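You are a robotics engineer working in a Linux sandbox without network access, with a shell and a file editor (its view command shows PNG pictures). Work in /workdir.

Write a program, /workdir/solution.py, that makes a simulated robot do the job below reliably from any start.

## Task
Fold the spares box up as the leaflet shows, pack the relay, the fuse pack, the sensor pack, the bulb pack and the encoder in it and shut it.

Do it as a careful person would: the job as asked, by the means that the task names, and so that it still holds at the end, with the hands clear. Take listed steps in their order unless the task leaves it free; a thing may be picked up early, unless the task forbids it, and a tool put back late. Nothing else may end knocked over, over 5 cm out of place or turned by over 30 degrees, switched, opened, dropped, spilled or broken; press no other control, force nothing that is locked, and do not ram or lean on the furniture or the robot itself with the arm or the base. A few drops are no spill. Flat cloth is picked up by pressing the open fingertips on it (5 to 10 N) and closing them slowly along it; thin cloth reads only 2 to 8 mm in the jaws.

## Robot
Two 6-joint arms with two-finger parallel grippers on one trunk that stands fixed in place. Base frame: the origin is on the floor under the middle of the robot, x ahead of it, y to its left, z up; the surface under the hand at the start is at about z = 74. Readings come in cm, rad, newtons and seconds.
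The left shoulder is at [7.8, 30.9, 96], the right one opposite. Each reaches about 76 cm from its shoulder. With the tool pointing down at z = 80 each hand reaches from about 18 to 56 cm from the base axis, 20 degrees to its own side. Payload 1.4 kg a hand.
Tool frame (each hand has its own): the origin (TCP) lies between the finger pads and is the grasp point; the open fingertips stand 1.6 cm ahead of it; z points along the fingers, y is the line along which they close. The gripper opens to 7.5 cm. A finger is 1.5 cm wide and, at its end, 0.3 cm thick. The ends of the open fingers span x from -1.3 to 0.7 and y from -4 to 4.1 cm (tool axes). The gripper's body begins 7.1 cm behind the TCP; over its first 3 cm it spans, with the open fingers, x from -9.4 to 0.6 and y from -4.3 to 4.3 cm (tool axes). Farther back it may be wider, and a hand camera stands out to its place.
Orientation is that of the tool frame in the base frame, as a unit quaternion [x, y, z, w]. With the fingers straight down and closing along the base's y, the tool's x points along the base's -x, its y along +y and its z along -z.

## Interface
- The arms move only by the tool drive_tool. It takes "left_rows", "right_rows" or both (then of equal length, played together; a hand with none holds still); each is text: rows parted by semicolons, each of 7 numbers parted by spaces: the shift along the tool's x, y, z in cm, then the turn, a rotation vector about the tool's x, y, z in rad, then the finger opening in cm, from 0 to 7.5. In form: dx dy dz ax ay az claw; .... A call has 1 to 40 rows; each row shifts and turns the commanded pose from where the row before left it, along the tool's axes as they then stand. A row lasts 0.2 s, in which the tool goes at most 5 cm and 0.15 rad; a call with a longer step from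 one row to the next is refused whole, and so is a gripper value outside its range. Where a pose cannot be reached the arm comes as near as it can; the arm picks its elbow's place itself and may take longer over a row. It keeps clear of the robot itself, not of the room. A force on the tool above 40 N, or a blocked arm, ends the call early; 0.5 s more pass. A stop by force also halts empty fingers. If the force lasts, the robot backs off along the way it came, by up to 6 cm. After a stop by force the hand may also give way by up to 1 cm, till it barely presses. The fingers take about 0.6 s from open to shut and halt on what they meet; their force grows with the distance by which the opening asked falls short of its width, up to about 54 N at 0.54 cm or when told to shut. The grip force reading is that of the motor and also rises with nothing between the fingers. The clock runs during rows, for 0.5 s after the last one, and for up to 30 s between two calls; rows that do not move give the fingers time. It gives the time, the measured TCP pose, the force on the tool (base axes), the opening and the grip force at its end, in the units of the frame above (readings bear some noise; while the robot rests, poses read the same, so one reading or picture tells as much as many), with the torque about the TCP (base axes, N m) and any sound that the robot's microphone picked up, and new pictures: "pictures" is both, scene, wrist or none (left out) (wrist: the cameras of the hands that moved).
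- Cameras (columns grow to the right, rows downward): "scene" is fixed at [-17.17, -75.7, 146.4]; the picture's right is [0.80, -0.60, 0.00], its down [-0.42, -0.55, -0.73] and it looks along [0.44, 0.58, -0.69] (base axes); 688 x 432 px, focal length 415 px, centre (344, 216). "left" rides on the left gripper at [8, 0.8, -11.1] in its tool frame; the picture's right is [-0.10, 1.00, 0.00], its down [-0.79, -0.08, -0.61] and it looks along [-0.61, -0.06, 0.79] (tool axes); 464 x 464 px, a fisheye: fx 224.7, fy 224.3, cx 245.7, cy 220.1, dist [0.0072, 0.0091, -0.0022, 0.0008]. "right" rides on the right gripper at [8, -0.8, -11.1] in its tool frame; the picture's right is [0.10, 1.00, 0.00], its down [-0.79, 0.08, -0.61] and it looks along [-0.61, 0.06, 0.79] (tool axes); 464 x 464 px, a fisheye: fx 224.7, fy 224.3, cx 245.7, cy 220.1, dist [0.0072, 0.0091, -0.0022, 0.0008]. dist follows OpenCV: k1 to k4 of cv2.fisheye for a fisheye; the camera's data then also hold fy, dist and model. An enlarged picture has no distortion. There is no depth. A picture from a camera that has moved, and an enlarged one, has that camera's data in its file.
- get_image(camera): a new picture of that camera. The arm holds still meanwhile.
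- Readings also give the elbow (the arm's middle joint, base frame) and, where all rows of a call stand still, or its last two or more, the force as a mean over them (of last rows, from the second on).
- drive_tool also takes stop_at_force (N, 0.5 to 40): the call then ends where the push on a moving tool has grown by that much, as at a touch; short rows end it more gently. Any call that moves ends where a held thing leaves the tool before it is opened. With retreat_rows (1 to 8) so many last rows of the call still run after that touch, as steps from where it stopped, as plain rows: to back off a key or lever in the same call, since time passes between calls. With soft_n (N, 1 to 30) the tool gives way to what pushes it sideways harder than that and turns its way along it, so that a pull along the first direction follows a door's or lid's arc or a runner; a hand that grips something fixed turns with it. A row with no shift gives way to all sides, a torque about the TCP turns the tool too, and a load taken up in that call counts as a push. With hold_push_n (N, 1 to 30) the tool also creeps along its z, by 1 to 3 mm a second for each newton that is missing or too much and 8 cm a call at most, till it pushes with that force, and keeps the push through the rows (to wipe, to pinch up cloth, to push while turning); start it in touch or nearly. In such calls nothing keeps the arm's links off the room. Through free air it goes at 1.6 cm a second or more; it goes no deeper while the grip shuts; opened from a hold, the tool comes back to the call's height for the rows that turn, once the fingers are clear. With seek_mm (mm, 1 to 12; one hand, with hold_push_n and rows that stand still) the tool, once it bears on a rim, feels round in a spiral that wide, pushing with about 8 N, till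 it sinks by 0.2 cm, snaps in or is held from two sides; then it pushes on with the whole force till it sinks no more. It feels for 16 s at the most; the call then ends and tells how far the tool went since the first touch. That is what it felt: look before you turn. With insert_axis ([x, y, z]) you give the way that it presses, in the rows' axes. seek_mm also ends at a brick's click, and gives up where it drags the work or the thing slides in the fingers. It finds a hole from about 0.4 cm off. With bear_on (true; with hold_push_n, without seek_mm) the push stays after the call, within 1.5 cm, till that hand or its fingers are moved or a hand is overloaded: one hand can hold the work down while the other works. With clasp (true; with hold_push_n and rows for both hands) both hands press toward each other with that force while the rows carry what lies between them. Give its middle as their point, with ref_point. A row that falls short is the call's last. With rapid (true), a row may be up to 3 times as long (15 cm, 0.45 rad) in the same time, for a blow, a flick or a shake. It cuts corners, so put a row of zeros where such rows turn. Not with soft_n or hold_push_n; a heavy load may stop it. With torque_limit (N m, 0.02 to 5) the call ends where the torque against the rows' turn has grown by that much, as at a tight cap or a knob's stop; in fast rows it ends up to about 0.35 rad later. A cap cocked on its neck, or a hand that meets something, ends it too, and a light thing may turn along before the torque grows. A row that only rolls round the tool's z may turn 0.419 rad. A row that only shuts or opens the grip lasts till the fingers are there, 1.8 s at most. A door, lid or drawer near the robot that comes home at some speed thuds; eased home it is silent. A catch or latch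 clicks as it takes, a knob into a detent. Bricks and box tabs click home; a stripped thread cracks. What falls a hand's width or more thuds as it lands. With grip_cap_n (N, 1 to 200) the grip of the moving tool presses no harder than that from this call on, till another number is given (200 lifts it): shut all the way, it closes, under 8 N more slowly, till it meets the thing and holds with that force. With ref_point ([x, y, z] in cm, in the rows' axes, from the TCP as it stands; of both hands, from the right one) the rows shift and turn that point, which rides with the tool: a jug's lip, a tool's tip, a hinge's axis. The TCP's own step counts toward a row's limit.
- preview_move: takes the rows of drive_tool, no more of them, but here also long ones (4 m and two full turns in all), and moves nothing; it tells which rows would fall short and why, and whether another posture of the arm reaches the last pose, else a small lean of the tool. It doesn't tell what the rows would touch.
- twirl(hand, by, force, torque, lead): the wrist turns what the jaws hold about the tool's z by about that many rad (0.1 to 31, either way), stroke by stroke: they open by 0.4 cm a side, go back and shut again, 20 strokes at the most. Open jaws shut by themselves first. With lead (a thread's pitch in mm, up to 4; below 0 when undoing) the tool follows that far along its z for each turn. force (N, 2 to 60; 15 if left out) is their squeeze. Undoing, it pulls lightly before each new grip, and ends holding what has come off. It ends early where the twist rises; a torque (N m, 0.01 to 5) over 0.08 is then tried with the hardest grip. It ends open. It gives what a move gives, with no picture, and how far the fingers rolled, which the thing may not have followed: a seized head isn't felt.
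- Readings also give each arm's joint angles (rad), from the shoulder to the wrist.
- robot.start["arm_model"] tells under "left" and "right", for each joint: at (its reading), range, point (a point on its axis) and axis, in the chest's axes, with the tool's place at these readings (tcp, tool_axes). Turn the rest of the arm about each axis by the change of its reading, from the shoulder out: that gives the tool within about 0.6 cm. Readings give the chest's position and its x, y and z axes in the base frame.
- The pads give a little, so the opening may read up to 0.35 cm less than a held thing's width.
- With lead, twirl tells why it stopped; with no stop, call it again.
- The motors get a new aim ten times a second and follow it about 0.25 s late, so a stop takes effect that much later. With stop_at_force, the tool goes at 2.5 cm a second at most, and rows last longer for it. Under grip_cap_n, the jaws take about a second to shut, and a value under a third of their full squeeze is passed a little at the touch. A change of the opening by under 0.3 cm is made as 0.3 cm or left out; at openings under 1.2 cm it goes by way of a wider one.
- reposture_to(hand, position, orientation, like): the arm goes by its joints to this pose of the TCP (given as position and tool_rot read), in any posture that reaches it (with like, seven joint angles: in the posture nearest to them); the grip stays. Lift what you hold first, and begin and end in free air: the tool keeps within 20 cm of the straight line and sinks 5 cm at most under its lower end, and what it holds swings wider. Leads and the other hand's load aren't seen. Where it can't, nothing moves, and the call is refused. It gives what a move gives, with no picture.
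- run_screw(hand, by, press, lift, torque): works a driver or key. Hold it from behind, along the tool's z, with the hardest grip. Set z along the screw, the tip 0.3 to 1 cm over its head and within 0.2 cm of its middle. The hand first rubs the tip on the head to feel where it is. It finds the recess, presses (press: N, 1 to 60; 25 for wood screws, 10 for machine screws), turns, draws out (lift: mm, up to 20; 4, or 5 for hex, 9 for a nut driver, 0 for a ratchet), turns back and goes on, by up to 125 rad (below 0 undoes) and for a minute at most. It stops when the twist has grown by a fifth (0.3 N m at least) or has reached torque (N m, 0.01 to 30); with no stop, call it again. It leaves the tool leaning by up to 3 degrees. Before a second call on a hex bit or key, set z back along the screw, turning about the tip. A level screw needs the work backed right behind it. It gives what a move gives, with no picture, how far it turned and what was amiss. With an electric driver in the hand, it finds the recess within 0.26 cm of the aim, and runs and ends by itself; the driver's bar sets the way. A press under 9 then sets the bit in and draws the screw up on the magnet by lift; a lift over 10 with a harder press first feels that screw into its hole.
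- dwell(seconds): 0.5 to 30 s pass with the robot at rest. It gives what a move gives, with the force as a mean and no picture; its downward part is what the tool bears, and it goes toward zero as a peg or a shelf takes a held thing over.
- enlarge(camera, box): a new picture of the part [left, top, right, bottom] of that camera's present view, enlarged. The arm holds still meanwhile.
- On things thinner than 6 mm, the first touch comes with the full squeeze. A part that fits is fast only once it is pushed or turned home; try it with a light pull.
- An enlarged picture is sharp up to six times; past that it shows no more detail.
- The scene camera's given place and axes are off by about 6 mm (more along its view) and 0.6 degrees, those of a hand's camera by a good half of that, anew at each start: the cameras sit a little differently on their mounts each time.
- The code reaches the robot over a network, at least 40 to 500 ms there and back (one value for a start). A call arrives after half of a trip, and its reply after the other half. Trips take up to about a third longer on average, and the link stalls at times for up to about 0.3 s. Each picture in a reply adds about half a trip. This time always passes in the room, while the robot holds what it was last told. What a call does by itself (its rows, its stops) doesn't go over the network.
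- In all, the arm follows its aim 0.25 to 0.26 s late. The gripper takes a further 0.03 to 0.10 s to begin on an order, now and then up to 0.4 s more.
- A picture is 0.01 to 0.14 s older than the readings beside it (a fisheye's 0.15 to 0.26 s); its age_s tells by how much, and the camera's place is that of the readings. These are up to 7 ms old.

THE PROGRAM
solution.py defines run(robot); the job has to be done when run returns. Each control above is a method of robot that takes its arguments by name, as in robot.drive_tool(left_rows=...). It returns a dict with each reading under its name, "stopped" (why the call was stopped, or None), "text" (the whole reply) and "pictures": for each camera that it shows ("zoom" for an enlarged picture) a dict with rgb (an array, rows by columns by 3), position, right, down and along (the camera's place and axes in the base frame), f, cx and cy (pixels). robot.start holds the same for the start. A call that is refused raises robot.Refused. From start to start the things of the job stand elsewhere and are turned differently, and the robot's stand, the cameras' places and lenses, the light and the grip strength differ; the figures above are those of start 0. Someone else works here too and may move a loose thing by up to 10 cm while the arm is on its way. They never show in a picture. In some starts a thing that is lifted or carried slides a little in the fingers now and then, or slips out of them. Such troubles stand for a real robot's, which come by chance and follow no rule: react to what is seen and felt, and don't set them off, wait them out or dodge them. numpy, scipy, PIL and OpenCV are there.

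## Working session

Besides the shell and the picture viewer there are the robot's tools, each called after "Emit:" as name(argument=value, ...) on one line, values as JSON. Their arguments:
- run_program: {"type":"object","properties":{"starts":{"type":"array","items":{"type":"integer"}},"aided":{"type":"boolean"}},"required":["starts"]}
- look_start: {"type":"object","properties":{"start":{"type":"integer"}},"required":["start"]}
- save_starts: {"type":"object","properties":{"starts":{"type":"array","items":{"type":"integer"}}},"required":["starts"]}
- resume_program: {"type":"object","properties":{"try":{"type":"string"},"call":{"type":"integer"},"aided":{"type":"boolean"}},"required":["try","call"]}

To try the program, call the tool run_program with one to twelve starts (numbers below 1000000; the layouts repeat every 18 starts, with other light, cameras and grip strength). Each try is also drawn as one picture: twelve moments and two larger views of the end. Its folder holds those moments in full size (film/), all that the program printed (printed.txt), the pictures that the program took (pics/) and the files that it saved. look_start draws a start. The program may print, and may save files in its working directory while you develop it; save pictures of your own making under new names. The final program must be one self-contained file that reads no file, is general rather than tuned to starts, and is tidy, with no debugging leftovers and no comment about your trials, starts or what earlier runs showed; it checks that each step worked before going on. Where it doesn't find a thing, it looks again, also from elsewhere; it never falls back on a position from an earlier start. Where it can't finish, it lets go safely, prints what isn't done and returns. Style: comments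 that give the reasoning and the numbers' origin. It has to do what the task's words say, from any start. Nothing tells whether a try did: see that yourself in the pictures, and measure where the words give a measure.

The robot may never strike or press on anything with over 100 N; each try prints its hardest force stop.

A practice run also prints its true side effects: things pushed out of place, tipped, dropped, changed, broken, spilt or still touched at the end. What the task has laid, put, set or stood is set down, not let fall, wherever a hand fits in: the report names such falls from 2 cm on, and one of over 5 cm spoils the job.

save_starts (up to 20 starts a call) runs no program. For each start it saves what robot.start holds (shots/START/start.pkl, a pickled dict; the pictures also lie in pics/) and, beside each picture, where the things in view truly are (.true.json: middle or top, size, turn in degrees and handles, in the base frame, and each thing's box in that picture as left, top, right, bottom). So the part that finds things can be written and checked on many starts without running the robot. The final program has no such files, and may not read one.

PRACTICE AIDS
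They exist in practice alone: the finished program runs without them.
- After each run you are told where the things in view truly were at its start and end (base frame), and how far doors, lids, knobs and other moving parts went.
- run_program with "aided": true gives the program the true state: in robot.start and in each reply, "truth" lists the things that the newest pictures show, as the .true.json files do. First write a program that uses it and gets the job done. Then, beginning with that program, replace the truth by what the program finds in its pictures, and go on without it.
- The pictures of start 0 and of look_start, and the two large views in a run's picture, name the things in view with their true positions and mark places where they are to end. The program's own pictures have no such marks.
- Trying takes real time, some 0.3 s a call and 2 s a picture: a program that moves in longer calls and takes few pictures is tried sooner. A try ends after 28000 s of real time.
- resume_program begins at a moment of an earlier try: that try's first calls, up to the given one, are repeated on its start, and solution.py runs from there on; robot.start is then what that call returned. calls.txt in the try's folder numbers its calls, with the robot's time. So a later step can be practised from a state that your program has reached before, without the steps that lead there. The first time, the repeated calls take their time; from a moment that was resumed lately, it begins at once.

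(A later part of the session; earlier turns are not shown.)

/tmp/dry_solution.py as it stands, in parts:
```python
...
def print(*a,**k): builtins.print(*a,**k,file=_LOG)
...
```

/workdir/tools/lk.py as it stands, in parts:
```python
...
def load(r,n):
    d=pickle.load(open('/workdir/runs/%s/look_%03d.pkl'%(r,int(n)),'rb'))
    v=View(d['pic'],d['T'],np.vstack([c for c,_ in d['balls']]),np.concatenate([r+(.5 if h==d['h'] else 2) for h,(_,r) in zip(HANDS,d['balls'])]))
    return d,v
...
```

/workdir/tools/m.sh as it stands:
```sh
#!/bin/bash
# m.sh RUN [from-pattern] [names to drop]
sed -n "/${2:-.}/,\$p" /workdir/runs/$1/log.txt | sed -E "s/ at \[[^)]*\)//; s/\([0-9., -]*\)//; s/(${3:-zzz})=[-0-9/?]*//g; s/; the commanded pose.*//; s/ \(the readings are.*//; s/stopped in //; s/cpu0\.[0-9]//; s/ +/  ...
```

View /workdir/runs/053_start4/film.png

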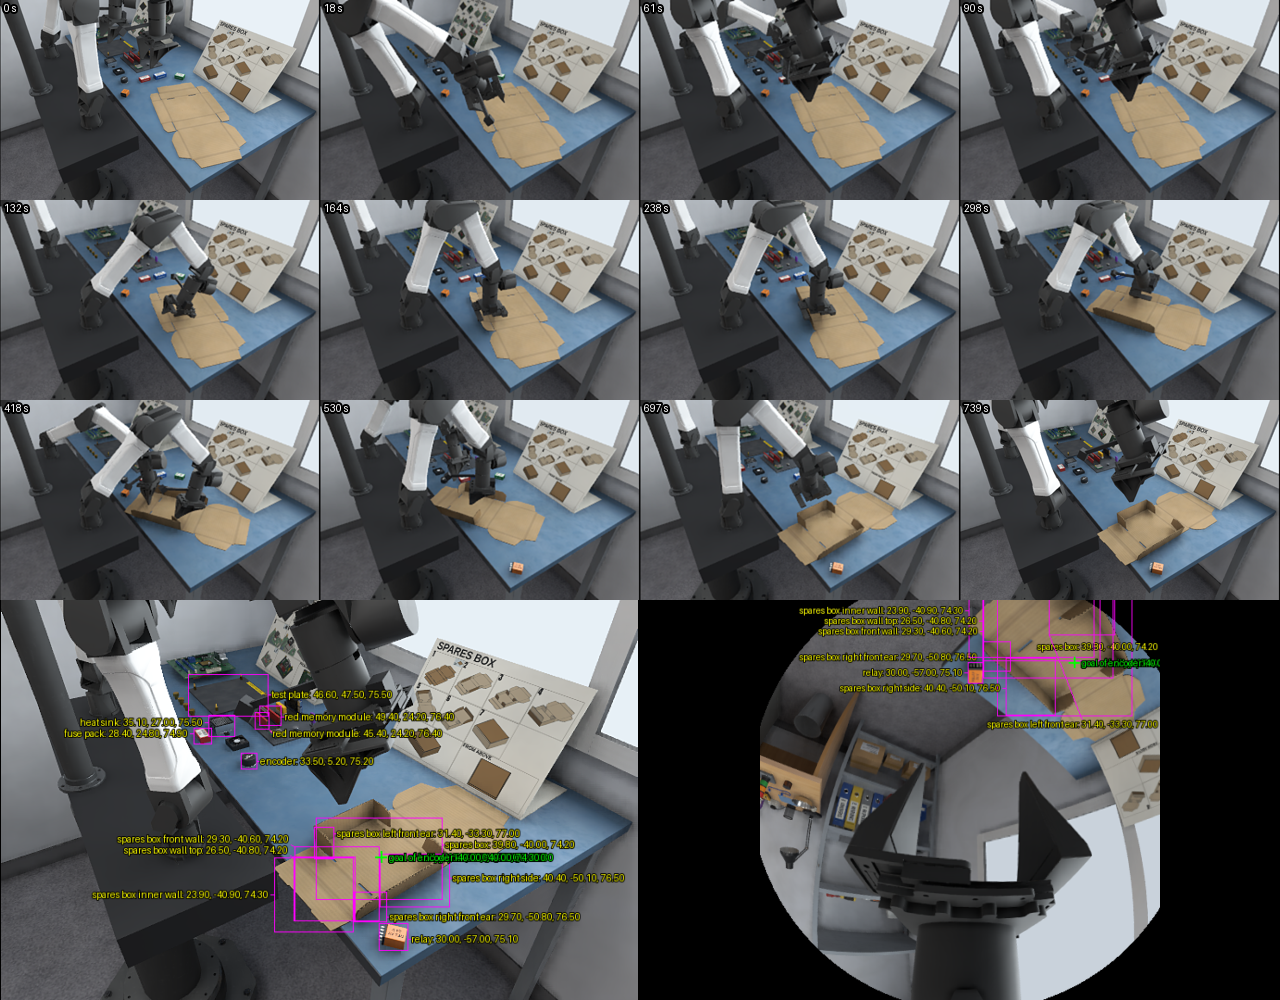

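```bash
cd /workdir/tools && cat ck.py common.py | head -60; ls ../runs/053_start4/*.pkl | tr '\n' ' ' | sed 's#../runs/053_start4/##g'; cat > /tmp/t.py <<'EOF'
from ck import *
import pickle
for n in (268,276,281,282,285):
    L=pickle.load(open('/workdir/runs/053_start4/look_%03d.pkl'%n,'rb'))
    print(n,L['h'],[ (c[:2].mean(0).round(1),c[-5].round(1)) for c,r in L['balls']])
ims=[cv2.cvtColor(pickle.load(open('/workdir/runs/053_start4/look_%03d.pkl'%n,'rb'))['pic']['rgb'],cv2.COLOR_RGB2BGR) for n in (276,281,282)]
cv2.imwrite('/workdir/pics/a.png',np.hstack(ims))
EOF
PYTHONPATH=. python /tmp/t.py
```

```text
# loads a checkpoint of a real run as a job that can plan
import sys,pickle,glob,os,builtins
from common import *
os.makedirs('/tmp/ck',exist_ok=True);os.chdir('/tmp/ck')
G=load_src(*'abcdefghijk');exec(open('/workdir/dev3/hooks.py').read(),G);G['print']=builtins.print
globals().update({k:v for k,v in G.items() if not k.startswith('__') and k not in('start','run','look','save')})
class Dummy:
    def __init__(s,st): s.start=st;s.Refused=Exception
def job_at(run,tag):
    c=pickle.load(open(glob.glob('/workdir/runs/%s/ck_*_%s.pkl'%(run,tag))[0],'rb'))
    return revive(c,Spy(Dummy(start(int(run.split('start')[1])%18))))
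def survey_views(run):
    job=job_at(run,'s1');arms=job.hands.arm;n=int(glob.glob('/workdir/runs/%s/ck_*_s1.pkl'%run)[0].split('_')[-2]);V=[]
    st=start(int(run.split('start')[1])%18);b=[arms[h].balls(arms[h].joints(st[h+'_joint angles']),OPEN) for h in HANDS]
    for f in sorted(glob.glob('/workdir/runs/%s/pics/*.png'%run))[3:]:
        k=int(os.path.basename(f)[:3]);cam=f.split('_')[-1][:-4];p=pic(f)
        if k>n: break
        if k==1: V.append(View(p,camera_pose(p),np.vstack([x[0] for x in b]),np.concatenate([x[1] for x in b])+2))
        elif cam!='scene' and k>4:
            a=arms[cam];cal=a.cal;a.cal=0*cal;q=a.solve(camera_pose(p)@inv(a.mount));a.cal=cal
            c,r=a.balls(q,OPEN);V.append(View(p,a.camera(q),c,r+.5))
    return job,V
import sys,json,glob,pickle,time,numpy as np,cv2
np.set_printoptions(precision=2,suppress=True,linewidth=200)
def load_src(*names):
    g={}
    for n in names:
        f=glob.glob('/workdir/src/'+n+'*.py')[0]
        exec(compile(open(f).read(),f,'exec'),g)
    return g
def pic(path):
    d=json.load(open(path[:-4]+'.json'));d['rgb']=cv2.imread(path)[...,::-1].copy();return d
def sheet(ims,cols,path,scale=1):
    ims=[cv2.resize(i,None,fx=scale,fy=scale,interpolation=cv2.INTER_AREA) if scale!=1 else i for i in ims]
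    h=max(i.shape[0] for i in ims);w=max(i.shape[1] for i in ims)
    W=np.zeros((h*((len(ims)+cols-1)//cols),w*cols,3),np.uint8)
    for k,i in enumerate(ims): W[k//cols*h:k//cols*h+i.shape[0],k%cols*w:k%cols*w+i.shape[1]]=i
    cv2.imwrite(path,W[...,::-1])
def truth0(s):
    T={}
    for c in ['scene','left','right']:
        for t in json.load(open(f'/workdir/shots/{s}/pics/000_{c}.true.json'))['things']: T.setdefault(t['name'],t)
    return T
def start(s): return pickle.load(open(f'/workdir/shots/{s}/start.pkl','rb'))
ck_151_s2.pkl ck_40_s1.pkl look_043.pkl look_053.pkl look_063.pkl look_073.pkl look_081.pkl look_089.pkl look_091.pkl look_098.pkl look_100.pkl look_108.pkl look_110.pkl look_121.pkl look_136.pkl look_147.pkl look_149.pkl look_151.pkl look_157.pkl look_161.pkl look_176.pkl look_193.pkl look_203.pkl look_207.pkl look_211.pkl look_226.pkl look_231.pkl look_235.pkl look_250.pkl look_268.pkl look_276.pkl look_281.pkl look_282.pkl look_285.pkl look_287.pkl look_289.pkl look_291.pkl look_296.pkl look_298.pkl look_300.pkl look_302.pkl Traceback (most recent call last):
  File "/tmp/t.py", line 1, in <module>
    from ck import *
  File "/workdir/tools/ck.py", line 3, in <module>
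    from common import *
  File "/workdir/tools/common.py", line 1, in <module>
    import sys,json,glob,pickle,time,numpy as np,cv2
ModuleNotFoundError: No module named 'cv2'
```

View /workdir/pics/a.png

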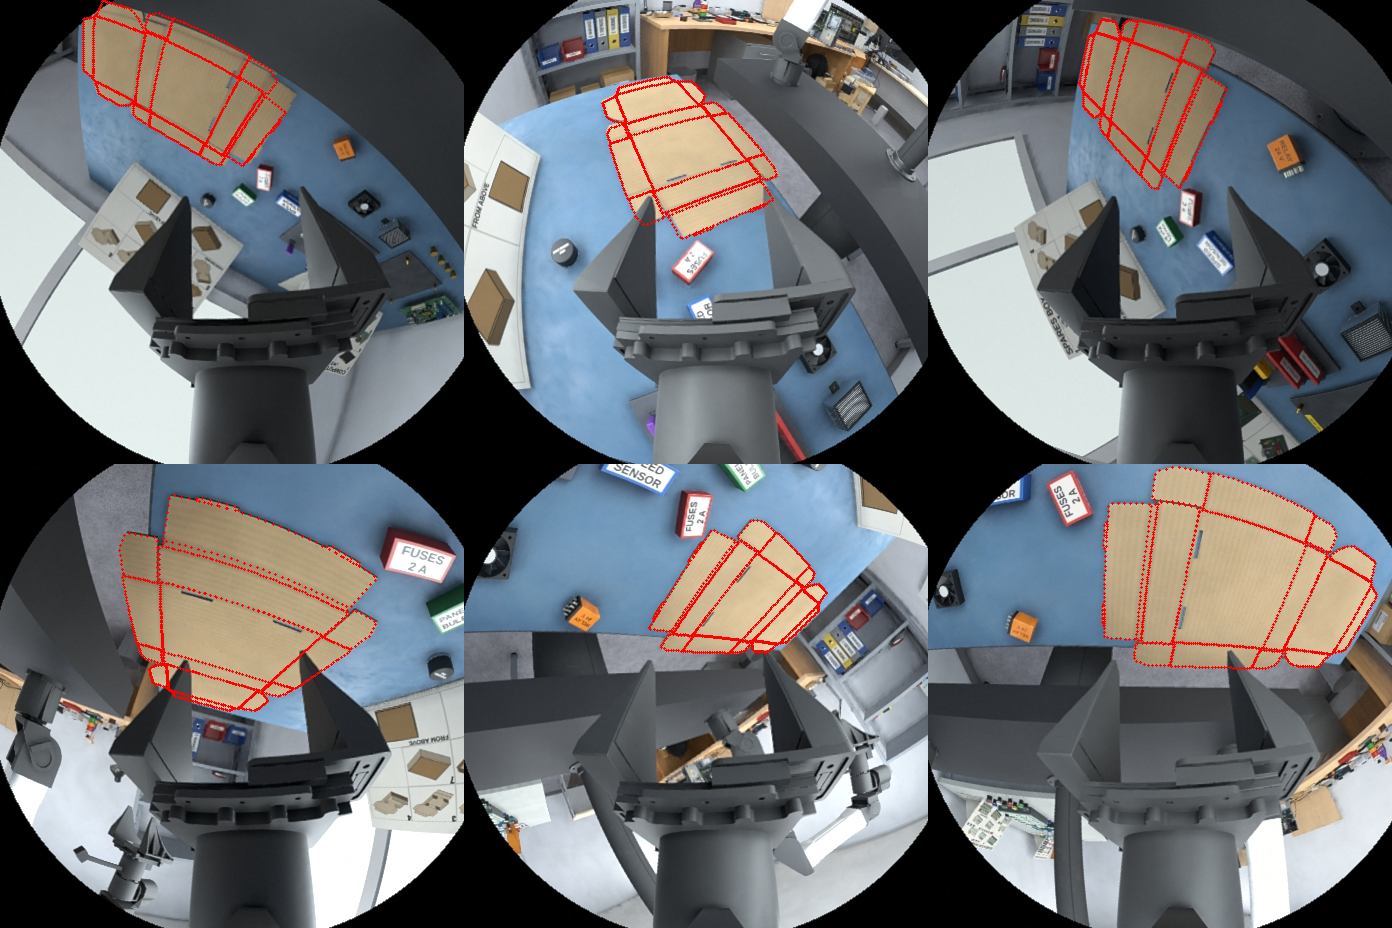

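```bash
cd /workdir/tools && PYTHONPATH=.:$PYTHONPATH python /tmp/t.py
```

```text
268 right [(array([ 27.3,  43.1, 102.9]), array([ 14.4,  35.4, 125.1])), (array([ 41.9, -12. ,  81.2]), array([ 33.8, -19.3, 111.4]))]
276 right [(array([ 27.3,  43.1, 103. ]), array([ 14.4,  35.4, 125.2])), (array([ 50.2, -14.3,  79.3]), array([ 40.6, -21. , 107.6]))]
281 right [(array([ 24.7, -11.7,  81.7]), array([ 18.9,  -5.8, 107. ])), (array([ 44.3, -27.4,  81. ]), array([ 36.8, -28. , 110.9]))]
282 left [(array([ 24.7, -11.7,  81.7]), array([ 18.9,  -5.8, 107. ])), (array([ 44.4, -27.4,  81. ]), array([ 36.8, -28. , 110.9]))]
285 right [(array([ 27.2,  43.4, 103.8]), array([ 14.4,  35.5, 125.6])), (array([ 42. , -25. ,  87.2]), array([ 32.4, -34. , 114.1]))]
```

View /workdir/pics/a.png

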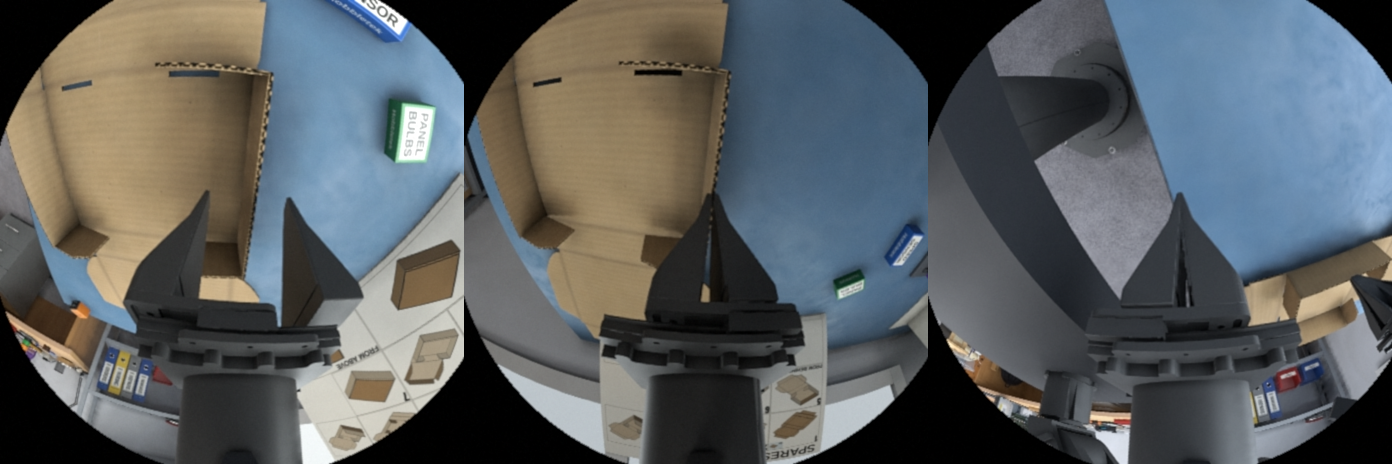

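```bash
cd /workdir && cat src/d_see.py src/g_survey.py
```

```text
# ---------------------------------------------------------------------------------------------------- pictures
def camera_pose(picture):
    u, _, v = np.linalg.svd(np.column_stack([picture["right"], picture["down"], picture["along"]]))
    return pose(u @ v, picture["position"])


def sample(image, px):
    px = np.asarray(px, np.float32)
    rows = px.reshape(-1, px.shape[-2], 2)
    return cv2.remap(image, rows[..., 0], rows[..., 1], cv2.INTER_LINEAR).reshape(px.shape[:-1] + image.shape[2:])


def filled(shape, polygons):
    mask = np.zeros(shape, np.float32)
    for corners in polygons:
        cv2.fillPoly(mask, [np.clip(corners * 8, -4e4, 4e4).round().astype(np.int32)], 1, shift=3)
    return mask


def warmth(rgb):
    """About +0.10 on card, -0.14 on the blue table and 0 on grey; the 60 keeps grain in the dark from counting."""
    return (rgb[..., 0] - rgb[..., 2]) / (rgb.sum(-1) + 60)


class View:
    """A picture with its camera, and with what its colours say about card and table."""

    def __init__(self, picture, T, centres, radii):
        """`centres` and `radii` are the balls that wrap the robot's arms."""
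        self.T = T
        self.focal = np.array([picture["f"], picture.get("fy", picture["f"])])
        self.centre = np.array([picture["cx"], picture["cy"]]) - .5
        self.lens = [*picture["dist"][::-1], 1] if picture.get("model") == "fisheye" else None
        rgb = cv2.GaussianBlur(np.asarray(picture["rgb"], np.float32), (0, 0), .7)
        table = warmth(rgb) < -.1
        if table.sum() > 1000:                       # the table's blue serves as the white balance
            rgb *= np.float32([78, 104, 133]) / np.median(rgb[table], 0)
        self.rgb, self.warm, self.light = rgb, warmth(rgb), rgb.mean(-1)
        self.green = (rgb[..., 1] - (rgb[..., 0] + rgb[..., 2]) / 2) / (rgb.sum(-1) + 60)
        arms = np.zeros(self.light.shape, np.uint8)
        for centre, px, radius in zip(apply(inv(T), centres), self.pixel(centres), radii):
            if centre[2] > 0 and norm(centre) > radius + 1:
                size = np.arcsin(min(radius / norm(centre), .9)) if self.lens else radius / centre[2]
                cv2.circle(arms, tuple(px.astype(int)), int(self.focal[0] * size), 1, -1)
        # Grey is floor or leaflet, unless an arm may be there; then it says nothing, like the fisheye's black corners.
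        self.blind = (arms > 0) & (abs(self.warm) < .06) | (self.light < 8)
        card = np.clip((self.warm - .03) / .03, 0, 1) * (self.warm < .22) * (self.light < 225)
        blue = np.clip((-self.warm - .05) / .04, 0, 1)
        self.evidence = (card - np.maximum(blue, .6 * (self.warm < .02)) * ~self.blind).astype(np.float32)
        # A cut edge shows its flutes as a dark line on the card.
        closed = cv2.morphologyEx(self.light, cv2.MORPH_CLOSE, np.ones((9, 9), np.uint8))
        amid = cv2.blur(card.astype(np.float32), (11, 11))
        self.line = cv2.GaussianBlur(np.clip(1 - self.light / (closed + 1), 0, .5) * (amid > .7), (0, 0), 1.3)
        # At a panel's edge the colour steps by some 5 % a pixel; on bare card it changes by 1 %.
        slope = norm(np.stack([*np.gradient(np.log(self.light + 10)), *np.gradient(3 * self.warm)], -1))
        free = cv2.dilate(self.blind.astype(np.uint8), np.ones((5, 5))) == 0
        self.step = cv2.GaussianBlur((np.minimum(slope, .08) - .025) * (amid > .25) * free, (0, 0), 1.5)

    def pixel(self, points, T=None):
        d = apply(inv(self.T if T is None else T), points)
        if self.lens is None:
            return self.centre + self.focal * d[..., :2] / np.maximum(d[..., 2:], 1e-2)
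        r = norm(d[..., :2])[..., None] + 1e-9
        angle = np.arctan2(r, d[..., 2:])
        return self.centre + self.focal * d[..., :2] / r * angle * np.polyval(self.lens, angle ** 2)

    def ray(self, px):
        m = (np.asarray(px, float) - self.centre) / self.focal
        depth = np.ones_like(m[..., :1])
        if self.lens is not None:
            angle = r = norm(m)[..., None] + 1e-9
            for _ in range(5):
                angle = r / np.polyval(self.lens, angle ** 2)
            m, depth = m / r * np.sin(angle), np.cos(angle)
        return rotate(self.T, unit(np.concatenate([m, depth], -1)))

    def at_height(self, rays, z):
        return self.T[:3, 3] + rays * (z - self.T[2, 3]) / np.minimum(rays[..., 2:], -1e-3)

    def edges(self, box):
        """The box's rim points that are not hidden by it: their numbers, flat places, normals in the picture and
        lengths in pixels, whether they have the background behind them, and whether they show a raised cut edge."""
        T = box.panels()[RIM_PANEL]
        p, out, up = apply(T, RIM), rotate(T, RIM_NORMAL), T[:, :3, 2]
        eye = self.T[:3, 3]
        px = self.pixel(p)
        along = self.pixel(p + .05 * np.cross(up, out)) - px
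        n = unit(np.c_[along[:, 1], -along[:, 0]] + 1e-9)
        n *= np.sign(((self.pixel(p + .05 * out) - px) * n).sum(1) + 1e-9)[:, None]
        # Of the card's two faces, the one that reaches farther out in the picture makes the outline.
        face = np.sign(((self.pixel(p + .05 * up) - px) * n).sum(1)) * CARD / 2
        outer = self.pixel(p + face[:, None] * up)
        far = box.hit(eye, unit(p - eye))
        far[RIM_PANEL, np.arange(len(p))] = np.inf
        shown = np.flatnonzero(far.min(0) > norm(p - eye) - .5)
        clear = np.all([np.isinf(box.hit(eye, self.ray(outer + k * n), .1)).all(0) for k in (3.5, 7)], 0)
        line = ~clear & RIM_CUT & ((unit(eye - p) * out).sum(1) > .25) & (apply(inv(box.base), p)[:, 2] > 1)
        flat = RIM + (face * ~line)[:, None] * Z
        return shown, flat[shown], n[shown], norm(along)[shown] * .6 / .05, clear[shown], line[shown]

    def agreement(self, box, inner=False):
        """Card-coloured pixels inside the box's outline less the table-coloured ones; with `inner`, also the steps
        of light along its cut edges, a full one weighing as much as a band of card 9 pixels wide."""
        px = self.pixel(apply(box.panels()[RIM_PANEL], RIM))
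        mask = filled(self.light.shape, [px[RIM_PANEL == k] for k in range(len(NAMES))])
        score = cv2.sumElems(self.evidence * mask)[0]
        if inner:
            index, _, _, length, _, _ = self.edges(box)
            score += 150 * (sample(self.step, px[index]) * length)[RIM_CUT[index]].sum()
        return score

    def match(self, box, reach):
        """For each expected edge point, the pixel of the likeliest real edge within `reach` pixels across it."""
        index, flat, n, _, clear, line = self.edges(box)
        px = self.pixel(apply(box.panels()[RIM_PANEL[index]], flat))
        keep = (clear | line) & (sample(self.light, px) > 8)
        index, flat, n, line, px = index[keep], flat[keep], n[keep], line[keep], px[keep]
        if len(index) < 10:
            return index[:0], flat[:0], n[:0], n[:0], 0
        steps = np.arange(-reach - 3, reach + 3.01, .5)
        path = px[:, None] + steps[:, None] * n[:, None]
        warm, evidence, dark = sample(self.warm, path), sample(self.evidence, path), sample(self.line, path)
        border = (warm[:, 4:-8] - warm[:, 8:-4]) * (evidence[:, :-12] > .3) * (evidence[:, 12:] < -.3)
        strength = np.where(line[:, None], dark[:, 6:-6] - .04, border) * np.exp(-.3 * (steps[6:-6] / reach) ** 2)
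        best = strength.argmax(1)
        rows, mid = np.arange(len(best)), np.clip(best, 1, strength.shape[1] - 2)
        before, peak, after = (strength[rows, mid + k] for k in (-1, 0, 1))
        offset = steps[6:-6][best] + .5 * np.clip(.5 * (before - after) / np.minimum(before - 2 * peak + after, -1e-6), -.5, .5)
        found = (peak > .04) & (best == mid)
        # An outline point counts as refuted where the picture shows only card, or only table, on both sides of it.
        inner, outer = evidence[:, len(steps) // 2 - 6], evidence[:, len(steps) // 2 + 6]
        refuted = ~line & ~found & ((inner < -.5) | (outer > .5))
        return index[found], flat[found], n[found], (px + offset[:, None] * n)[found], refuted.sum()


def shifted(view, box, slack, unknown):
    """The box moved by up to `slack` cm, and by 4 degrees for each of them, to where its outline has card inside it
    and table outside. Panels that swing with the `unknown` creases are left out."""
    known = ~CARRIES[[NAMES.index(n) for n in unknown]].any(0)
    steps = np.array(list(itertools.product(np.linspace(-1, 1, 11), repeat=3)))
    while slack > .6:
        index, flat, n, _, clear, _ = view.edges(box)
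        use = clear & known[RIM_PANEL[index]]
        if use.sum() < 20:
            break
        p = apply(box.panels()[RIM_PANEL[index]], flat)[use][::2]
        across = unit(view.ray(view.pixel(p) + n[use][::2]) - view.ray(view.pixel(p))) * max(slack / 5, .3)
        moves = placed(turn(Z, 4 * slack * steps[:, 2]), box.base[:3, 3] + slack * steps * [1, 1, 0], box.base[:3, 3])
        inner, outer = (sample(view.evidence, view.pixel(apply(moves[:, None], p + s * across))) for s in (-1, 1))
        # Of places that fit alike, the nearest is taken.
        score = (np.minimum(inner, -outer) + .3 * (inner - outer)).sum(1) - 2 * norm(steps) ** 2
        box, slack = Box(moves[score.argmax()] @ box.base, box.angles), slack / 3
    return box


def swung(view, box, ranges, step):
    """The box with each of the creases, in turn, at the angle in its range that fits best, or at the nearest of those
    that fit alike. A key of `ranges` may name several creases, parted by commas, that bend alike."""
    for names, (low, high) in ranges.items():
        tries = [box.bent(dict.fromkeys(names.split(","), a)) for a in np.linspace(low, high, int((high - low) / step) + 2)]
        box = max(tries, key=lambda b: view.agreement(b, True) - .4 * abs(b[names] - box[names]))
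    return box


def decided(view, box, ranges):
    """Whether each of these creases fits clearly better as it is than at any angle that is 25 degrees or more away.
    One that is hidden or seen edge-on fits alike at many; 60 is what a strip of card 8 pixels square counts for."""
    others = [box.bent(dict.fromkeys(names.split(","), a)) for names, ends in ranges.items()
              for a in np.linspace(*ends, 14) if abs(a * len(names.split(",")) - box[names]) > 25]
    return view.agreement(box, True) > 60 + max((view.agreement(other, True) for other in others), default=-np.inf)


def search(view, box, slack, ranges):
    """Coarse fit of the box's place and of the angles in `ranges`."""
    box = shifted(view, box, slack, [n for names in ranges for n in names.split(",")])
    if len(ranges) == 2:                   # two creases may hide each other's error, so all their pairs are tried
        grids = [[dict.fromkeys(names.split(","), a) for a in np.linspace(*ends, 9)] for names, ends in ranges.items()]
        box = max((box.bent({**a, **b}) for a, b in itertools.product(*grids)), key=view.agreement)
    box = swung(view, box, ranges, 4)
    for step in (.4, .2):
        for _ in range(8):
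            best = max([box] + [box.moved(*(s * step * e * [1, 1, 3])) for e in np.eye(3) for s in (1, -1)], key=view.agreement)
            if best is box:
                break
            box = best
    return swung(view, box, ranges, 3)


def refine(view, box, lift, spread, reaches=(10, 6, 4, 3)):
    """Fine fit to the edges. `lift` (cm) and `spread` (degrees, for each crease) say how far the box may seem to be
    off the table and its creases off their known angles. Returns the box, the edge points that agree with it and
    the number that don't."""
    known = box.angles
    weight = 1 / np.r_[5, 5, lift, lift * 2, lift * 2, 15, spread[1:]] ** 2
    for reach in reaches:
        index, flat, n, seen, refuted = view.match(box, reach)
        if len(index) < 15:
            return box, None, refuted
        for _ in range(3):
            T = box.panels()
            p = apply(T[RIM_PANEL[index]], flat)
            miss = ((view.pixel(p) - seen) * n).sum(1)
            slope = np.stack([((view.pixel(p + .01 * e) - seen) * n).sum(1) - miss for e in np.eye(3)], 1) / .01
            axes = np.vstack([np.eye(3), rotate(T, AXIS)[1:]])
            pivots = np.vstack([np.tile(T[0, :3, 3], (3, 1)), apply(T, PIVOT)[1:]])
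            swings = (np.cross(axes, p[:, None] - pivots) * slope[:, None]).sum(-1) * np.radians(1)
            J = np.c_[slope, swings * np.vstack([np.ones((3, len(p))), CARRIES[1:, RIM_PANEL[index]]]).T]
            # Neighbouring points share their errors, so each counts as good to 2 pixels only.
            w = .25 / (1 + (3 * miss / reach) ** 2) ** 2
            off = np.r_[0, 0, T[0, 2, 3] - TABLE - CARD / 2, np.degrees([-T[0, 1, 2], T[0, 0, 2]]), 0, (box.angles - known)[1:]]
            x = -np.linalg.solve(J.T @ (J * w[:, None]) + np.diag(weight), J.T @ (w * miss) + weight * off)
            box = Box(pose(spin(np.radians(x[3:6])) @ T[0, :3, :3], T[0, :3, 3] + x[:3]), box.angles + np.r_[0, x[6:]])
    good = abs(miss) < 1.5
    return box, (index[good], flat[good], n[good], seen[good]), refuted + (~good).sum()


# The table is mapped in cells of 0.5 cm, over all that the arms can reach.
CELL, CORNER = 0.5, np.array([-10.0, -90.0])
GRID = np.stack([*np.meshgrid(*(c + CELL * np.arange(n) for c, n in zip(CORNER, (220, 320))), indexing="ij"),
                 np.full((220, 320), TABLE)], -1)


def lookup(field, points):
    cell = np.clip(np.round((points[..., :2] - CORNER) / CELL).astype(int), 0, np.array(field.shape) - 1)
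    return field[cell[..., 0], cell[..., 1]]


def find_blank(views):
    """The flat blank: where its shape covers the most card and the least table, tried every cm and 4 degrees."""
    seen = sum(sample(v.evidence, v.pixel(GRID[::2, ::2])) for v in views).astype(np.float32)
    best = -np.inf
    for yaw in range(0, 360, 4):
        shape = filled((73, 73), [(corners @ turn(Z, yaw)[:2, :2].T + 36)[:, ::-1] for corners in OUTLINE])
        # Card just outside the outline speaks against a place, too.
        score = cv2.filter2D(seen, -1, 2 * shape - cv2.dilate(shape, np.ones((5, 5))), borderType=cv2.BORDER_CONSTANT)
        cell = np.unravel_index(score.argmax(), score.shape)
        if score[cell] > best:
            best, box = score[cell], Box(pose(turn(Z, yaw), GRID[::2, ::2][cell] + CARD / 2 * Z))
    return box, best


# ---------------------------------------------------------------------------------------------------- the survey
STIFF = np.full(len(NAMES), .01)       # a spread for creases that are known to be flat


def calibrate(arms, blank, shots):
    """Fits both arms' calibrations and the flat blank's place to the edge points of all shots (hand, joints, view,
    points). Returns the blank, and the pixels by which each shot's points are off."""
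    def misses(x):
        arms["left"].cal, arms["right"].cal = x[:48].reshape(2, 24) * Arm.SPREAD
        base = blank.moved(*x[48:]).base
        pixels = [((view.pixel(apply(base, flat), arms[h].camera(q)) - seen) * n).sum(1) for h, q, view, (_, flat, n, seen) in shots]
        # As in refine(), a point counts as good to 2 pixels. The blank may shift by some 2 cm against the scene's picture.
        return np.r_[np.concatenate(pixels) / 2, x[:48], x[48:] / [2, 2, 4]]

    x = least_squares(misses, np.r_[arms["left"].cal / Arm.SPREAD, arms["right"].cal / Arm.SPREAD, 0, 0, 0], max_nfev=6).x
    parts = np.split(2 * misses(x), np.cumsum([len(points[0]) for *_, points in shots]))
    for h, q, view, _ in shots:
        view.T = arms[h].camera(q)
    return blank.moved(*x[48:]), [np.sqrt(np.mean(part ** 2)) for part in parts[:-1]]


def overview(hands):
    """The scene's picture, and the blank as it shows it. If the blank is hidden, the hands move up and aside first."""
    for _ in range(2):
        views = [hands.picture(camera) for camera in ("scene", *HANDS)]
        blank, score = find_blank(views)
        if score > 300:                    # a quarter of the blank's 1200 square cm
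            return views[0], refine(views[0], search(views[0], blank, 3, {}), 1, STIFF)[0].flat()
        for h in HANDS:
            hands.resync(h)
            hands.play(h, PARKED[h])
    raise Failed("the blank is not in sight")


def tour(hands, h, scene, shots):
    """Adds to the shots the blank as this hand sees it from eight postures that are as unlike each other as can be.
    The left hand looks at the blank's front half, which is nearer to it."""
    hands.park(OTHER[h])
    chart = RIM[::10] if h == "right" else RIM[::10] * (1, .6, 1)
    places, shown = hands.viewpoints(h, apply(hands.box.base, chart) + (h == "left") * 10 * Y, 24, 45, 8000)
    share = (shown > 0).mean(1)
    places = places[share >= min(.8, np.sort(share)[-30:].min(initial=1))]
    chosen = list(places[:1])
    for _ in range(min(7, len(places) - 1)):
        chosen.append(places[norm((places[:, None] - chosen) * [2, 2, 2, 1.5, 1.5, 1]).min(1).argmax()])
    for q in sorted(chosen, key=lambda q: q[5]):
        try:
            hands.travel(h, q)
        except Failed:                     # the other postures will do
            continue
        view = hands.picture(h)
        _, points, bad = refine(view, search(view, hands.box, 4, {}), 3, STIFF, (20, 12, 8, 5, 3))
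        if points and len(points[0]) > 60 + bad:
            shots.append((h, hands.joints(h), view, points))
            hands.box, errors = calibrate(hands.arm, hands.box, shots)
            # True shots agree to under a pixel. One in which an edge was taken for its neighbour stands out once
            # there are enough others.
            while max(errors) > 1.5 and sum(shot[0] == h for shot in shots) > 3:
                del shots[np.argmax(errors)]
                hands.box, errors = calibrate(hands.arm, hands.box, shots)
            hands.room = Room([scene] + [shot[2] for shot in shots], hands.box)


def survey(hands):
    """Finds the blank, and uses it as a chart on which each arm learns where its hand truly is: the motors' readings
    are off by up to 6 degrees. The same pictures give the map of the table. Returns those pictures."""
    for _ in range(3):
        for arm in hands.arm.values():
            arm.cal = np.zeros(24)
        scene, blank = overview(hands)
        hands.box, hands.room, shots = blank, Room([scene], blank), []
        for h in ("right", "left"):
            tour(hands, h, scene, shots)
        # The chart is good only if nobody has moved it meanwhile.
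        fits = [refine(view, search(view, blank, 10, {}), .05, STIFF) for view in (scene, hands.picture("scene"))]
        moved = (all(points and len(points[0]) > 60 + bad for _, points, bad in fits) and
                 norm(apply(fits[0][0].base, RIM) - apply(fits[1][0].base, RIM)).mean() > 1.5)
        if not moved and min(sum(shot[0] == h for shot in shots) for h in HANDS) >= 4:
            return [scene] + [shot[2] for shot in shots]
        hands.park("left")
    raise Failed("the hands' cameras can't make out the blank")
```

```bash
cd /workdir && tools/m.sh 053_start2 "raising the front" 'Rbe|Lbe' | sed '/===== folding the lid/,$d' | grep -v -E "squeeze|swayed|righted" | sed 's/np.int64//' | awk '/^ goal/{g++; if(g%4!=1) next} {print}' | cut -c1-170
```

```text
===== raising the front wall and locking it over the ears
 plan: here None there 4.5 ('Fold', 'top', 0, 49, 'right', 1, -15)
carry fuse pack ('Carry', 'left', 0, 0, 3) [39.85 30.17] -> [48. 28.]
 seen off by [-0.24 -0.03] -4
 width 2.97 tip [ 0.25 0.15 -0.1 ]
 put off by [-0.14 -0.44]
draw ('Hold', 'right side', 'right', -3, 1, 0, 0.0, 2.2, , 0) [44. -5.] -145
 look[340 865s] r ok d [-0.02 0.13 -0.07] -0.1 Rside=84/83 Rfe=100/95 Lside=74/72? Lfe=90/88 
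 look[349 880s] r ok d [ 0.1 -0.21 0.02] 0.0 Rside=84/83 Rfe=100/95 Lside=74/72? Lfe=90/88 
('Fold', 'top', -1, 49, 'right', 1, -15) None cost 3.6
 look[351 886s] r ok d [-0.09 -0.07 -0.07] 0.4 Rside=85/83 Rfe=100/95 Lside=74/72 Lfe=90/88 
 edge 6.90: in [-1.25 0.17 0.07] out [ 4.96 0.2 -0.47] tilt -4.9 op 6.24 g16 F [-2 -1 27]
 bent: in [-1.36 -0.15 0.05] out [ 1.95 -0.18 3.56] tilt 46.6 op 4.82 g0 F [-4 -3 28]
 look[362 918s] r ok d [-1.93 0.6 -0.05] 7.9 top=9/9 inner=5/-1 Rside=85/83 Rfe=99/95 Lside=75/80 Lfe=89/88 
('Fold', 'top', 0, 49, 'right', 1, -15) None cost 2.6
 edge 6.90: in [-1.68 0.61 0.07] out [ 4.95 0.66 -0.08] tilt -1.2 op 6.63 g15 F [-2 2 28]
 bent: in [-1.18 0.23 0.18] out [2.27 0.27 4.08] tilt 48.6 op 5.21 g11 F [-4 -1 27]
 look[374 956s] r ok d [0.43 1.01 0.01] -0.2 top=21/26 inner=16/4 Rside=84/83 Rfe=99/95 Lside=77/80 Lfe=89/88 
 plan: here None there 4.3 ('Roll', 2, -50, 'left', 1, 0)
draw ('Hold', 'right side', 'right', 3, -1, 0, 0.0, 2.2, , 0) [44. -2.5] -152
 look[376 967s] r ok d [0.53 0.18 0.11] 0.3 top=21/26 inner=16/4? Rside=86/83 Rfe=97/95 Lside=78/80? Lfe=90/88 
 look[387 982s] r ok d [ 0.14 -0.5 0.01] 0.0 top=21/26 inner=16/4? Rside=88/83 Rfe=96/95 Lside=78/80? Lfe=90/88 
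('Roll', 2, -50, 'left', 1, 0) ('Hold', 'right side', 'right', 3, 1, -36, 18.0, 2.2, , 11) cost 3.8
straighten ('Hold', 'left side', 'left', -3, 1, -24, 0.0, 2.2, , 0)
 look[390 991s] l ok d [-0.16 0.47 0.01] -0.4 top=21/26 inner=16/4 Rside=86/83 Rfe=96/95 Lside=80/80 Lfe=88/88 
('Roll', 2, -50, 'left', 1, 0) ('Hold', 'right side', 'right', 3, 1, -36, 18.0, 2.2, , 11) cost 3.7
 look[401 1014s] r ok d [-0.55 -0.3 0.09] 0.5 top=20/26 inner=15/4 Rside=88/83 Rfe=96/95 Lside=83/80? Lfe=88/88 
 look[407 1023s] l ok d [-0.05 0.06 -0.09] 0.5 top=18/26 inner=14/4 Rside=88/90 Rfe=97/95 Lside=83/80? Lfe=88/88 
 under: in [ 8.23 -0.05 0.97] out [ 8.23 -0.05 0.97] tilt -51.2 op 0.00 g44 F [-2 2 3]
 up: in [1.64 0.37 6.93] out [5.71 0.44 1.99] tilt -50.6 op 6.40 g0 F [-3 3 0]
 up: in [-0.92 0.34 6.88] out [2.24 0.36 3.29] tilt -48.7 op 4.79 g0 F [-1 3 -4]
 goal 58 at 58 lag 0.0 off [ 0.3 -0.06 0. ] fw 0.0 op 4.0 g0
 goal 137 at 119 lag 0.9 off [ 0.24 -0.08 1.36] fw 2.1 op 3.0 g0
 goal 146 at 146 lag -0.1 off [-0.31 -0.03 -0.09] fw 4.6 op 2.7 g2
 [425] STOP row 2 (left hand): the held thing left the tool
 [426] STOP row 1 (left hand): the held thing left the tool
 look[443 1080s] r ok d [-0.08 0.09 0.06] -0.3 front=56/52 top=48/30 inner=47/65 Rside=85/83 Rfe=96/90 Rwing=0/1? Lside=82/80 Lfe=88/87 cpu2.9
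 FAILED the front wall springs open
 look[446 1094s] l ok d [ 0.16 0.38 -0.07] 0.0 front=48/52 top=52/30 inner=46/65 Rside=85/83 Rfe=96/90 Rwing=0/1? Lside=81/80 Lfe=88/87 cpu2.7
('Roll', -2, -50, 'left', 1, -15) ('Hold', 'right side', 'right', 3, 1, -36, 18.0, 2.2, , 11) cost 4.9
straighten ('Hold', 'left side', 'left', -3, 1, -24, 0.0, 2.2, , 0)
 look[448 1100s] l ok d [-0.26 0.2 -0.01] 0.3 front=50/52 top=52/30 inner=46/65 Rside=84/83 Rfe=96/90 Rwing=0/1? Lside=80/80 Lfe=88/87 
('Roll', 0, -50, 'left', 1, -15) ('Hold', 'right side', 'right', 3, 1, -36, 18.0, 2.2, , 11) cost 4.9
 look[458 1121s] r ok d [ 0.14 -0.64 0.05] 0.1 front=49/52 top=51/30 inner=45/64 Rside=84/83 Rfe=96/90 Rwing=0/1 Lside=84/80? Lfe=88/87 
 look[464 1130s] l ok d [ 0.19 0.32 -0.07] 0.4 front=50/52 top=51/30 inner=45/64 Rside=84/91 Rfe=96/90 Rwing=0/1? Lside=84/80? Lfe=88/87 
 under: in [ 0.89 -0.29 7.45] out [ 2.93 -0.43 4.57] tilt -55.2 op 3.53 g0 F [-2 3 2]
 up: in [-2.11 -0.39 7.87] out [-0.45 -0.49 5.6 ] tilt -54.4 op 2.81 g0 F [-3 4 0]
 up: in [-3.06 -0.51 6.92] out [-0.83 -0.51 5.27] tilt -36.4 op 2.77 g0 F [-4 6 13]
 goal 119 at 98 lag 1.9 off [-0.51 0.7 1.76] fw 7.3 op 2.8 g0
 goal 119 at 98 lag 1.4 off [-0.42 0.3 1.39] fw 12.0 op 2.7 g0
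 goal 119 at 98 lag 1.3 off [-0.41 0.28 1.39] fw 12.0 op 2.7 g0
 FAILED the inner wall does not go down
 look[494 1178s] l ok d [0.1 0.28 0.03] -0.5 front=48/53 top=51/40 inner=47/53 Rside=84/83 Rfe=96/95 Rwing=0/1? Lside=83/80 Lfe=88/88 cpu3.0
('Roll', -2, -42, 'left', 1, 0) ('Hold', 'right side', 'right', 3, 1, -36, 18.0, 2.2, , 11) cost 5.5
('Roll', -2, -42, 'left', 1, 0) ('Hold', 'right side', 'right', 3, 1, -36, 18.0, 2.2, , 11) cost 5.5
 look[497 1192s] r ok d [ 0.06 -0.59 0.03] 0.2 front=48/53 top=49/40 inner=46/53 Rside=84/83 Rfe=96/95 Rwing=0/1? Lside=83/80 Lfe=87/88 
 look[503 1201s] l ok d [ 0.35 0.49 -0.05] 0.5 front=47/52 top=49/40 inner=46/53 Rside=86/91 Rfe=96/95 Rwing=0/1? Lside=83/80? Lfe=87/88 
 under: in [ 1.35 -0.38 6.75] out [ 4.09 -0.49 3.89] tilt -46.2 op 3.96 g0 F [-1 0 2]
 up: in [-0.97 -0.32 6.98] out [ 1.61 -0.4 4.38] tilt -45.3 op 3.66 g0 F [-6 4 3]
 up: in [-2.15 -0.52 6.1 ] out [ 0.1 -0.52 4.53] tilt -34.9 op 2.74 g0 F [-3 6 13]
 goal 119 at 98 lag 1.1 off [-0.62 0.02 1.23] fw 2.6 op 2.7 g0
 goal 119 at 98 lag 0.8 off [-0.48 -0.31 1.07] fw 7.0 op 2.7 g0
 goal 119 at 98 lag 0.4 off [-0.27 -0.65 0.88] fw 9.6 op 2.7 g0
 FAILED the inner wall does not go down
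 look[533 1248s] l BAD d [0. 0. 0.] 0.0 front=47/53 top=49/36 inner=46/57 Rside=86/83 Rfe=96/95 Rwing=0/1? Lside=83/80 Lfe=87/88 cpu3.1
 look[535 1255s] l BAD d [0. 0. 0.] 0.0 front=47/53 top=49/36 inner=46/57 Rside=86/83 Rfe=96/95 Rwing=0/1? Lside=83/80 Lfe=87/88 cpu3.0
 look[538 1266s] r ok d [ 0.1 -0.65 0.07] -0.1 front=58/53 top=44/36 inner=50/57 Rside=85/83 Rfe=96/95 Rwing=0/1? Lside=82/80 Lfe=87/88 cpu2.7
('Roll', 0, -34, 'left', 1, 0) ('Hold', 'right side', 'right', 3, 1, -36, 18.0, 2.2, , 11) cost 6.8
straighten ('Hold', 'left side', 'left', -3, 1, -24, 0.0, 2.2, , 0)
 look[541 1279s] l ok d [ 0.28 0.26 -0.07] 0.2 front=57/53 top=44/36 inner=50/57 Rside=84/83 Rfe=96/95 Rwing=0/1? Lside=80/80 Lfe=87/88 
('Roll', 0, -34, 'left', 1, 0) ('Hold', 'right side', 'right', 3, 1, -36, 18.0, 2.2, , 11) cost 6.7
 look[550 1301s] r ok d [-0.41 -0. 0.05] 0.5 front=56/52 top=42/36 inner=48/57 Rside=85/83 Rfe=96/95 Rwing=0/1 Lside=83/80? Lfe=87/88 
 look[556 1310s] l ok d [-0.4 0.1 -0.09] 0.4 front=53/52 top=43/36 inner=49/57 Rside=87/90 Rfe=96/95 Rwing=0/1? Lside=84/80? Lfe=87/88 
 under: in [ 0.45 -0.68 7.86] out [ 4.72 -0.78 4.38] tilt -39.1 op 5.51 g0 F [-2 2 2]
 up: in [-1.63 -0.68 7.84] out [ 2.79 -0.79 4.23] tilt -39.2 op 5.71 g0 F [-3 2 2]
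 up: in [-1.34 -0.61 6.02] out [ 1.22 -0.59 4.38] tilt -32.6 op 3.04 g0 F [-5 5 10]
 goal 115 at 94 lag 0.9 off [-0.64 -0.11 1.04] fw 1.1 op 2.6 g0
 goal 115 at 94 lag 0.7 off [-0.59 -0.27 0.96] fw 4.7 op 2.6 g0
 goal 115 at 94 lag 0.3 off [-0.48 -0.87 0.77] fw 6.7 op 2.6 g0
 goal 115 at 94 lag 0.2 off [-0.42 -1.02 0.71] fw 7.8 op 2.6 g0
 FAILED the inner wall does not go down
 look[587 1359s] l ok d [0.3 0.35 0.06] 0.3 front=48/53 top=54/40 inner=47/64 Rside=85/83 Rfe=96/95 Rwing=0/1? Lside=83/80 Lfe=87/86 cpu3.0
('Roll', 2, -42, 'left', 1, -15) ('Hold', 'right side', 'right', 3, 1, -36, 18.0, 2.2, , 11) cost 7.2
('Roll', 2, -42, 'left', 1, -15) ('Hold', 'right side', 'right', 3, 1, -36, 18.0, 2.2, , 11) cost 7.2
 look[590 1374s] r ok d [ 0.06 -0.45 -0.04] 0.0 front=49/53 top=56/40 inner=48/64 Rside=84/83 Rfe=96/95 Rwing=0/1 Lside=83/80? Lfe=87/86 
 look[595 1382s] l ok d [ 0.37 0.26 -0.05] 0.4 front=47/52 top=56/40 inner=49/64 Rside=84/91 Rfe=96/95 Rwing=0/1? Lside=83/80? Lfe=87/86 
 under: in [0.62 0.12 7.52] out [3.19 0.05 4.69] tilt -48.2 op 3.83 g0 F [-1 2 3]
 up: in [-2.29 -0.19 8.31] out [ 0.03 -0.27 5.69] tilt -48.8 op 3.50 g0 F [-3 4 4]
 up: in [-4.01 -0.3 6.81] out [-1.86 -0.32 5.24] tilt -36.3 op 2.67 g0 F [0 2 9]
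 [606] STOP row 3 (left hand): the arm was blocked
 FAILED the left hand was stopped at the front
 look[618 1423s] l ok d [-0.12 0.15 0.06] 0.0 front=47/52 top=55/40 inner=48/65 Rside=84/83 Rfe=96/94 Rwing=0/1? Lside=84/80 Lfe=87/86 cpu2.8
('Roll', -2, -50, 'left', 1, -15) ('Hold', 'right side', 'right', 3, 1, -36, 18.0, 2.2, , 11) cost 8.1
('Roll', -2, -50, 'left', 1, -15) ('Hold', 'right side', 'right', 3, 1, -36, 18.0, 2.2, , 11) cost 8.1
 look[621 1454s] r ok d [ 0.22 -0.47 0.04] -0.2 front=47/52 top=56/40 inner=50/65 Rside=84/83 Rfe=96/94 Rwing=0/1? Lside=83/80 Lfe=87/86 
 look[626 1462s] l ok d [ 0.13 0.38 -0.04] -0.7 front=45/52 top=56/40 inner=49/65 Rside=86/92 Rfe=96/94 Rwing=0/1? Lside=84/80? Lfe=87/86 
 under: in [ 1.06 -0.57 7.35] out [ 2.89 -0.73 4.74] tilt -55.8 op 3.20 g0 F [-3 2 3]
 up: in [-2.2 -0.71 7.72] out [-0.52 -0.81 5.59] tilt -52.3 op 2.71 g0 F [-2 3 -1]
 up: in [-3.81 -0.88 6.79] out [-1.61 -0.89 5.28] tilt -34.6 op 2.67 g0 F [-5 2 9]
 goal 125 at 104 lag 2.7 off [-0.92 1.8 2.06] fw 6.8 op 2.9 g0
 [638] STOP row 3 (left hand): the arm was blocked
 FAILED the left hand was stopped at the front
 look[650 1504s] l ok d [0.56 0.24 0.03] -0.0 front=47/52 top=54/40 inner=47/65 Rside=85/83 Rfe=96/95 Rwing=0/1? Lside=83/80 Lfe=87/86 cpu3.0
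('Roll', 0, -42, 'left', 1, 0) ('Hold', 'right side', 'right', 3, 1, -36, 18.0, 2.2, , 11) cost 9.2
('Roll', 0, -42, 'left', 1, 0) ('Hold', 'right side', 'right', 3, 1, -36, 18.0, 2.2, , 11) cost 9.2
 look[653 1535s] r ok d [-0.03 -0.55 -0.02] 0.0 front=48/52 top=56/40 inner=48/65 Rside=84/83 Rfe=96/95 Rwing=0/1 Lside=83/80? Lfe=86/86 
 look[657 1542s] l ok d [ 0.13 0.35 -0.05] 0.5 front=47/52 top=56/40 inner=48/65 Rside=86/91 Rfe=96/95 Rwing=0/1? Lside=83/80? Lfe=86/86 
 under: in [ 1.05 -0.45 6.78] out [ 3.67 -0.51 3.99] tilt -46.8 op 3.83 g0 F [-3 2 1]
 up: in [-1.77 -0.36 7.1 ] out [ 0.44 -0.41 4.75] tilt -46.8 op 3.23 g0 F [-4 5 4]
 up: in [-2.34 -0.52 6.14] out [-0.08 -0.47 4.65] tilt -33.3 op 2.71 g0 F [-5 7 16]
 goal 122 at 101 lag 1.2 off [-0.52 0.08 1.39] fw 5.8 op 3.0 g0
 goal 122 at 107 lag 0.3 off [-0.21 -0.55 0.74] fw 9.5 op 2.9 g0
 goal 131 at 110 lag -0.4 off [-0.23 -1.64 0.96] fw 8.4 op 2.9 g0
 FAILED the inner wall does not go down
 look[686 1588s] l ok d [0.39 0.11 0.05] -0.2 front=48/53 top=54/40 inner=46/65 Rside=85/83 Rfe=96/95 Rwing=0/1? Lside=83/80 Lfe=86/85 cpu3.0
('Roll', 2, -34, 'left', 1, 15) ('Hold', 'right side', 'right', 3, 1, -36, 18.0, 2.2, , 11) cost 9.6
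('Roll', 2, -34, 'left', 1, 15) ('Hold', 'right side', 'right', 3, 1, -36, 18.0, 2.2, , 11) cost 9.6
 look[689 1618s] r ok d [ 0.03 -0.43 0.04] 0.1 front=49/53 top=56/40 inner=48/65 Rside=84/83 Rfe=96/95 Lside=82/80? Lfe=86/85 
 look[695 1626s] l ok d [ 0.12 0.65 -0.08] 1.0 front=49/53 top=57/40 inner=49/64 Rside=85/91 Rfe=96/95 Lside=83/80? Lfe=86/85 
 under: in [ 0.71 -0.4 6.46] out [ 4.38 -0.44 3.54] tilt -38.3 op 4.69 g0 F [-5 1 2]
 up: in [-1.49 -0.15 6.34] out [ 2.54 -0.21 3.25] tilt -37.4 op 5.08 g0 F [-4 3 2]
 up: in [-2.1 -0.27 5.07] out [ 0.38 -0.26 3.68] tilt -29.4 op 2.84 g5 F [-7 7 10]
 look[720 1671s] l ok d [0.37 0.64 0.03] -1.1 front=91/90 top=90/75 inner=90/104 Rside=91/91 Rfe=90/90 Lside=91/88 Lfe=90/90 cpu2.7
('Hold', 'front', 2, 18.0, 'left', 1, 0) None cost 0.8
 look[722 1677s] l ok d [-0.16 -0.14 -0.03] 0.6 front=88/90 top=90/75 inner=90/104 Rside=91/91 Rfe=90/90 Lside=91/88 Lfe=90/90 
 look[737 1705s] l ok d [-0.41 1.45 0.03] 0.5 front=91/90 top=90/74 inner=90/105 Rside=90/89 Rfe=90/90 Lside=90/88 Lfe=90/90 cpu2.4
('Seat', 'left', 4, -1, 0) None cost 1.3
 [743] heard: click, click
 look[746 1719s] l ok d [-0.07 -0.14 0.02] 0.4 front=90/90 top=90/81 inner=90/98 Rside=90/89 Rfe=90/90 Lside=89/89 Lfe=90/90 cpu2.7
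CK 746 s4 1719s
 cpu 126
```

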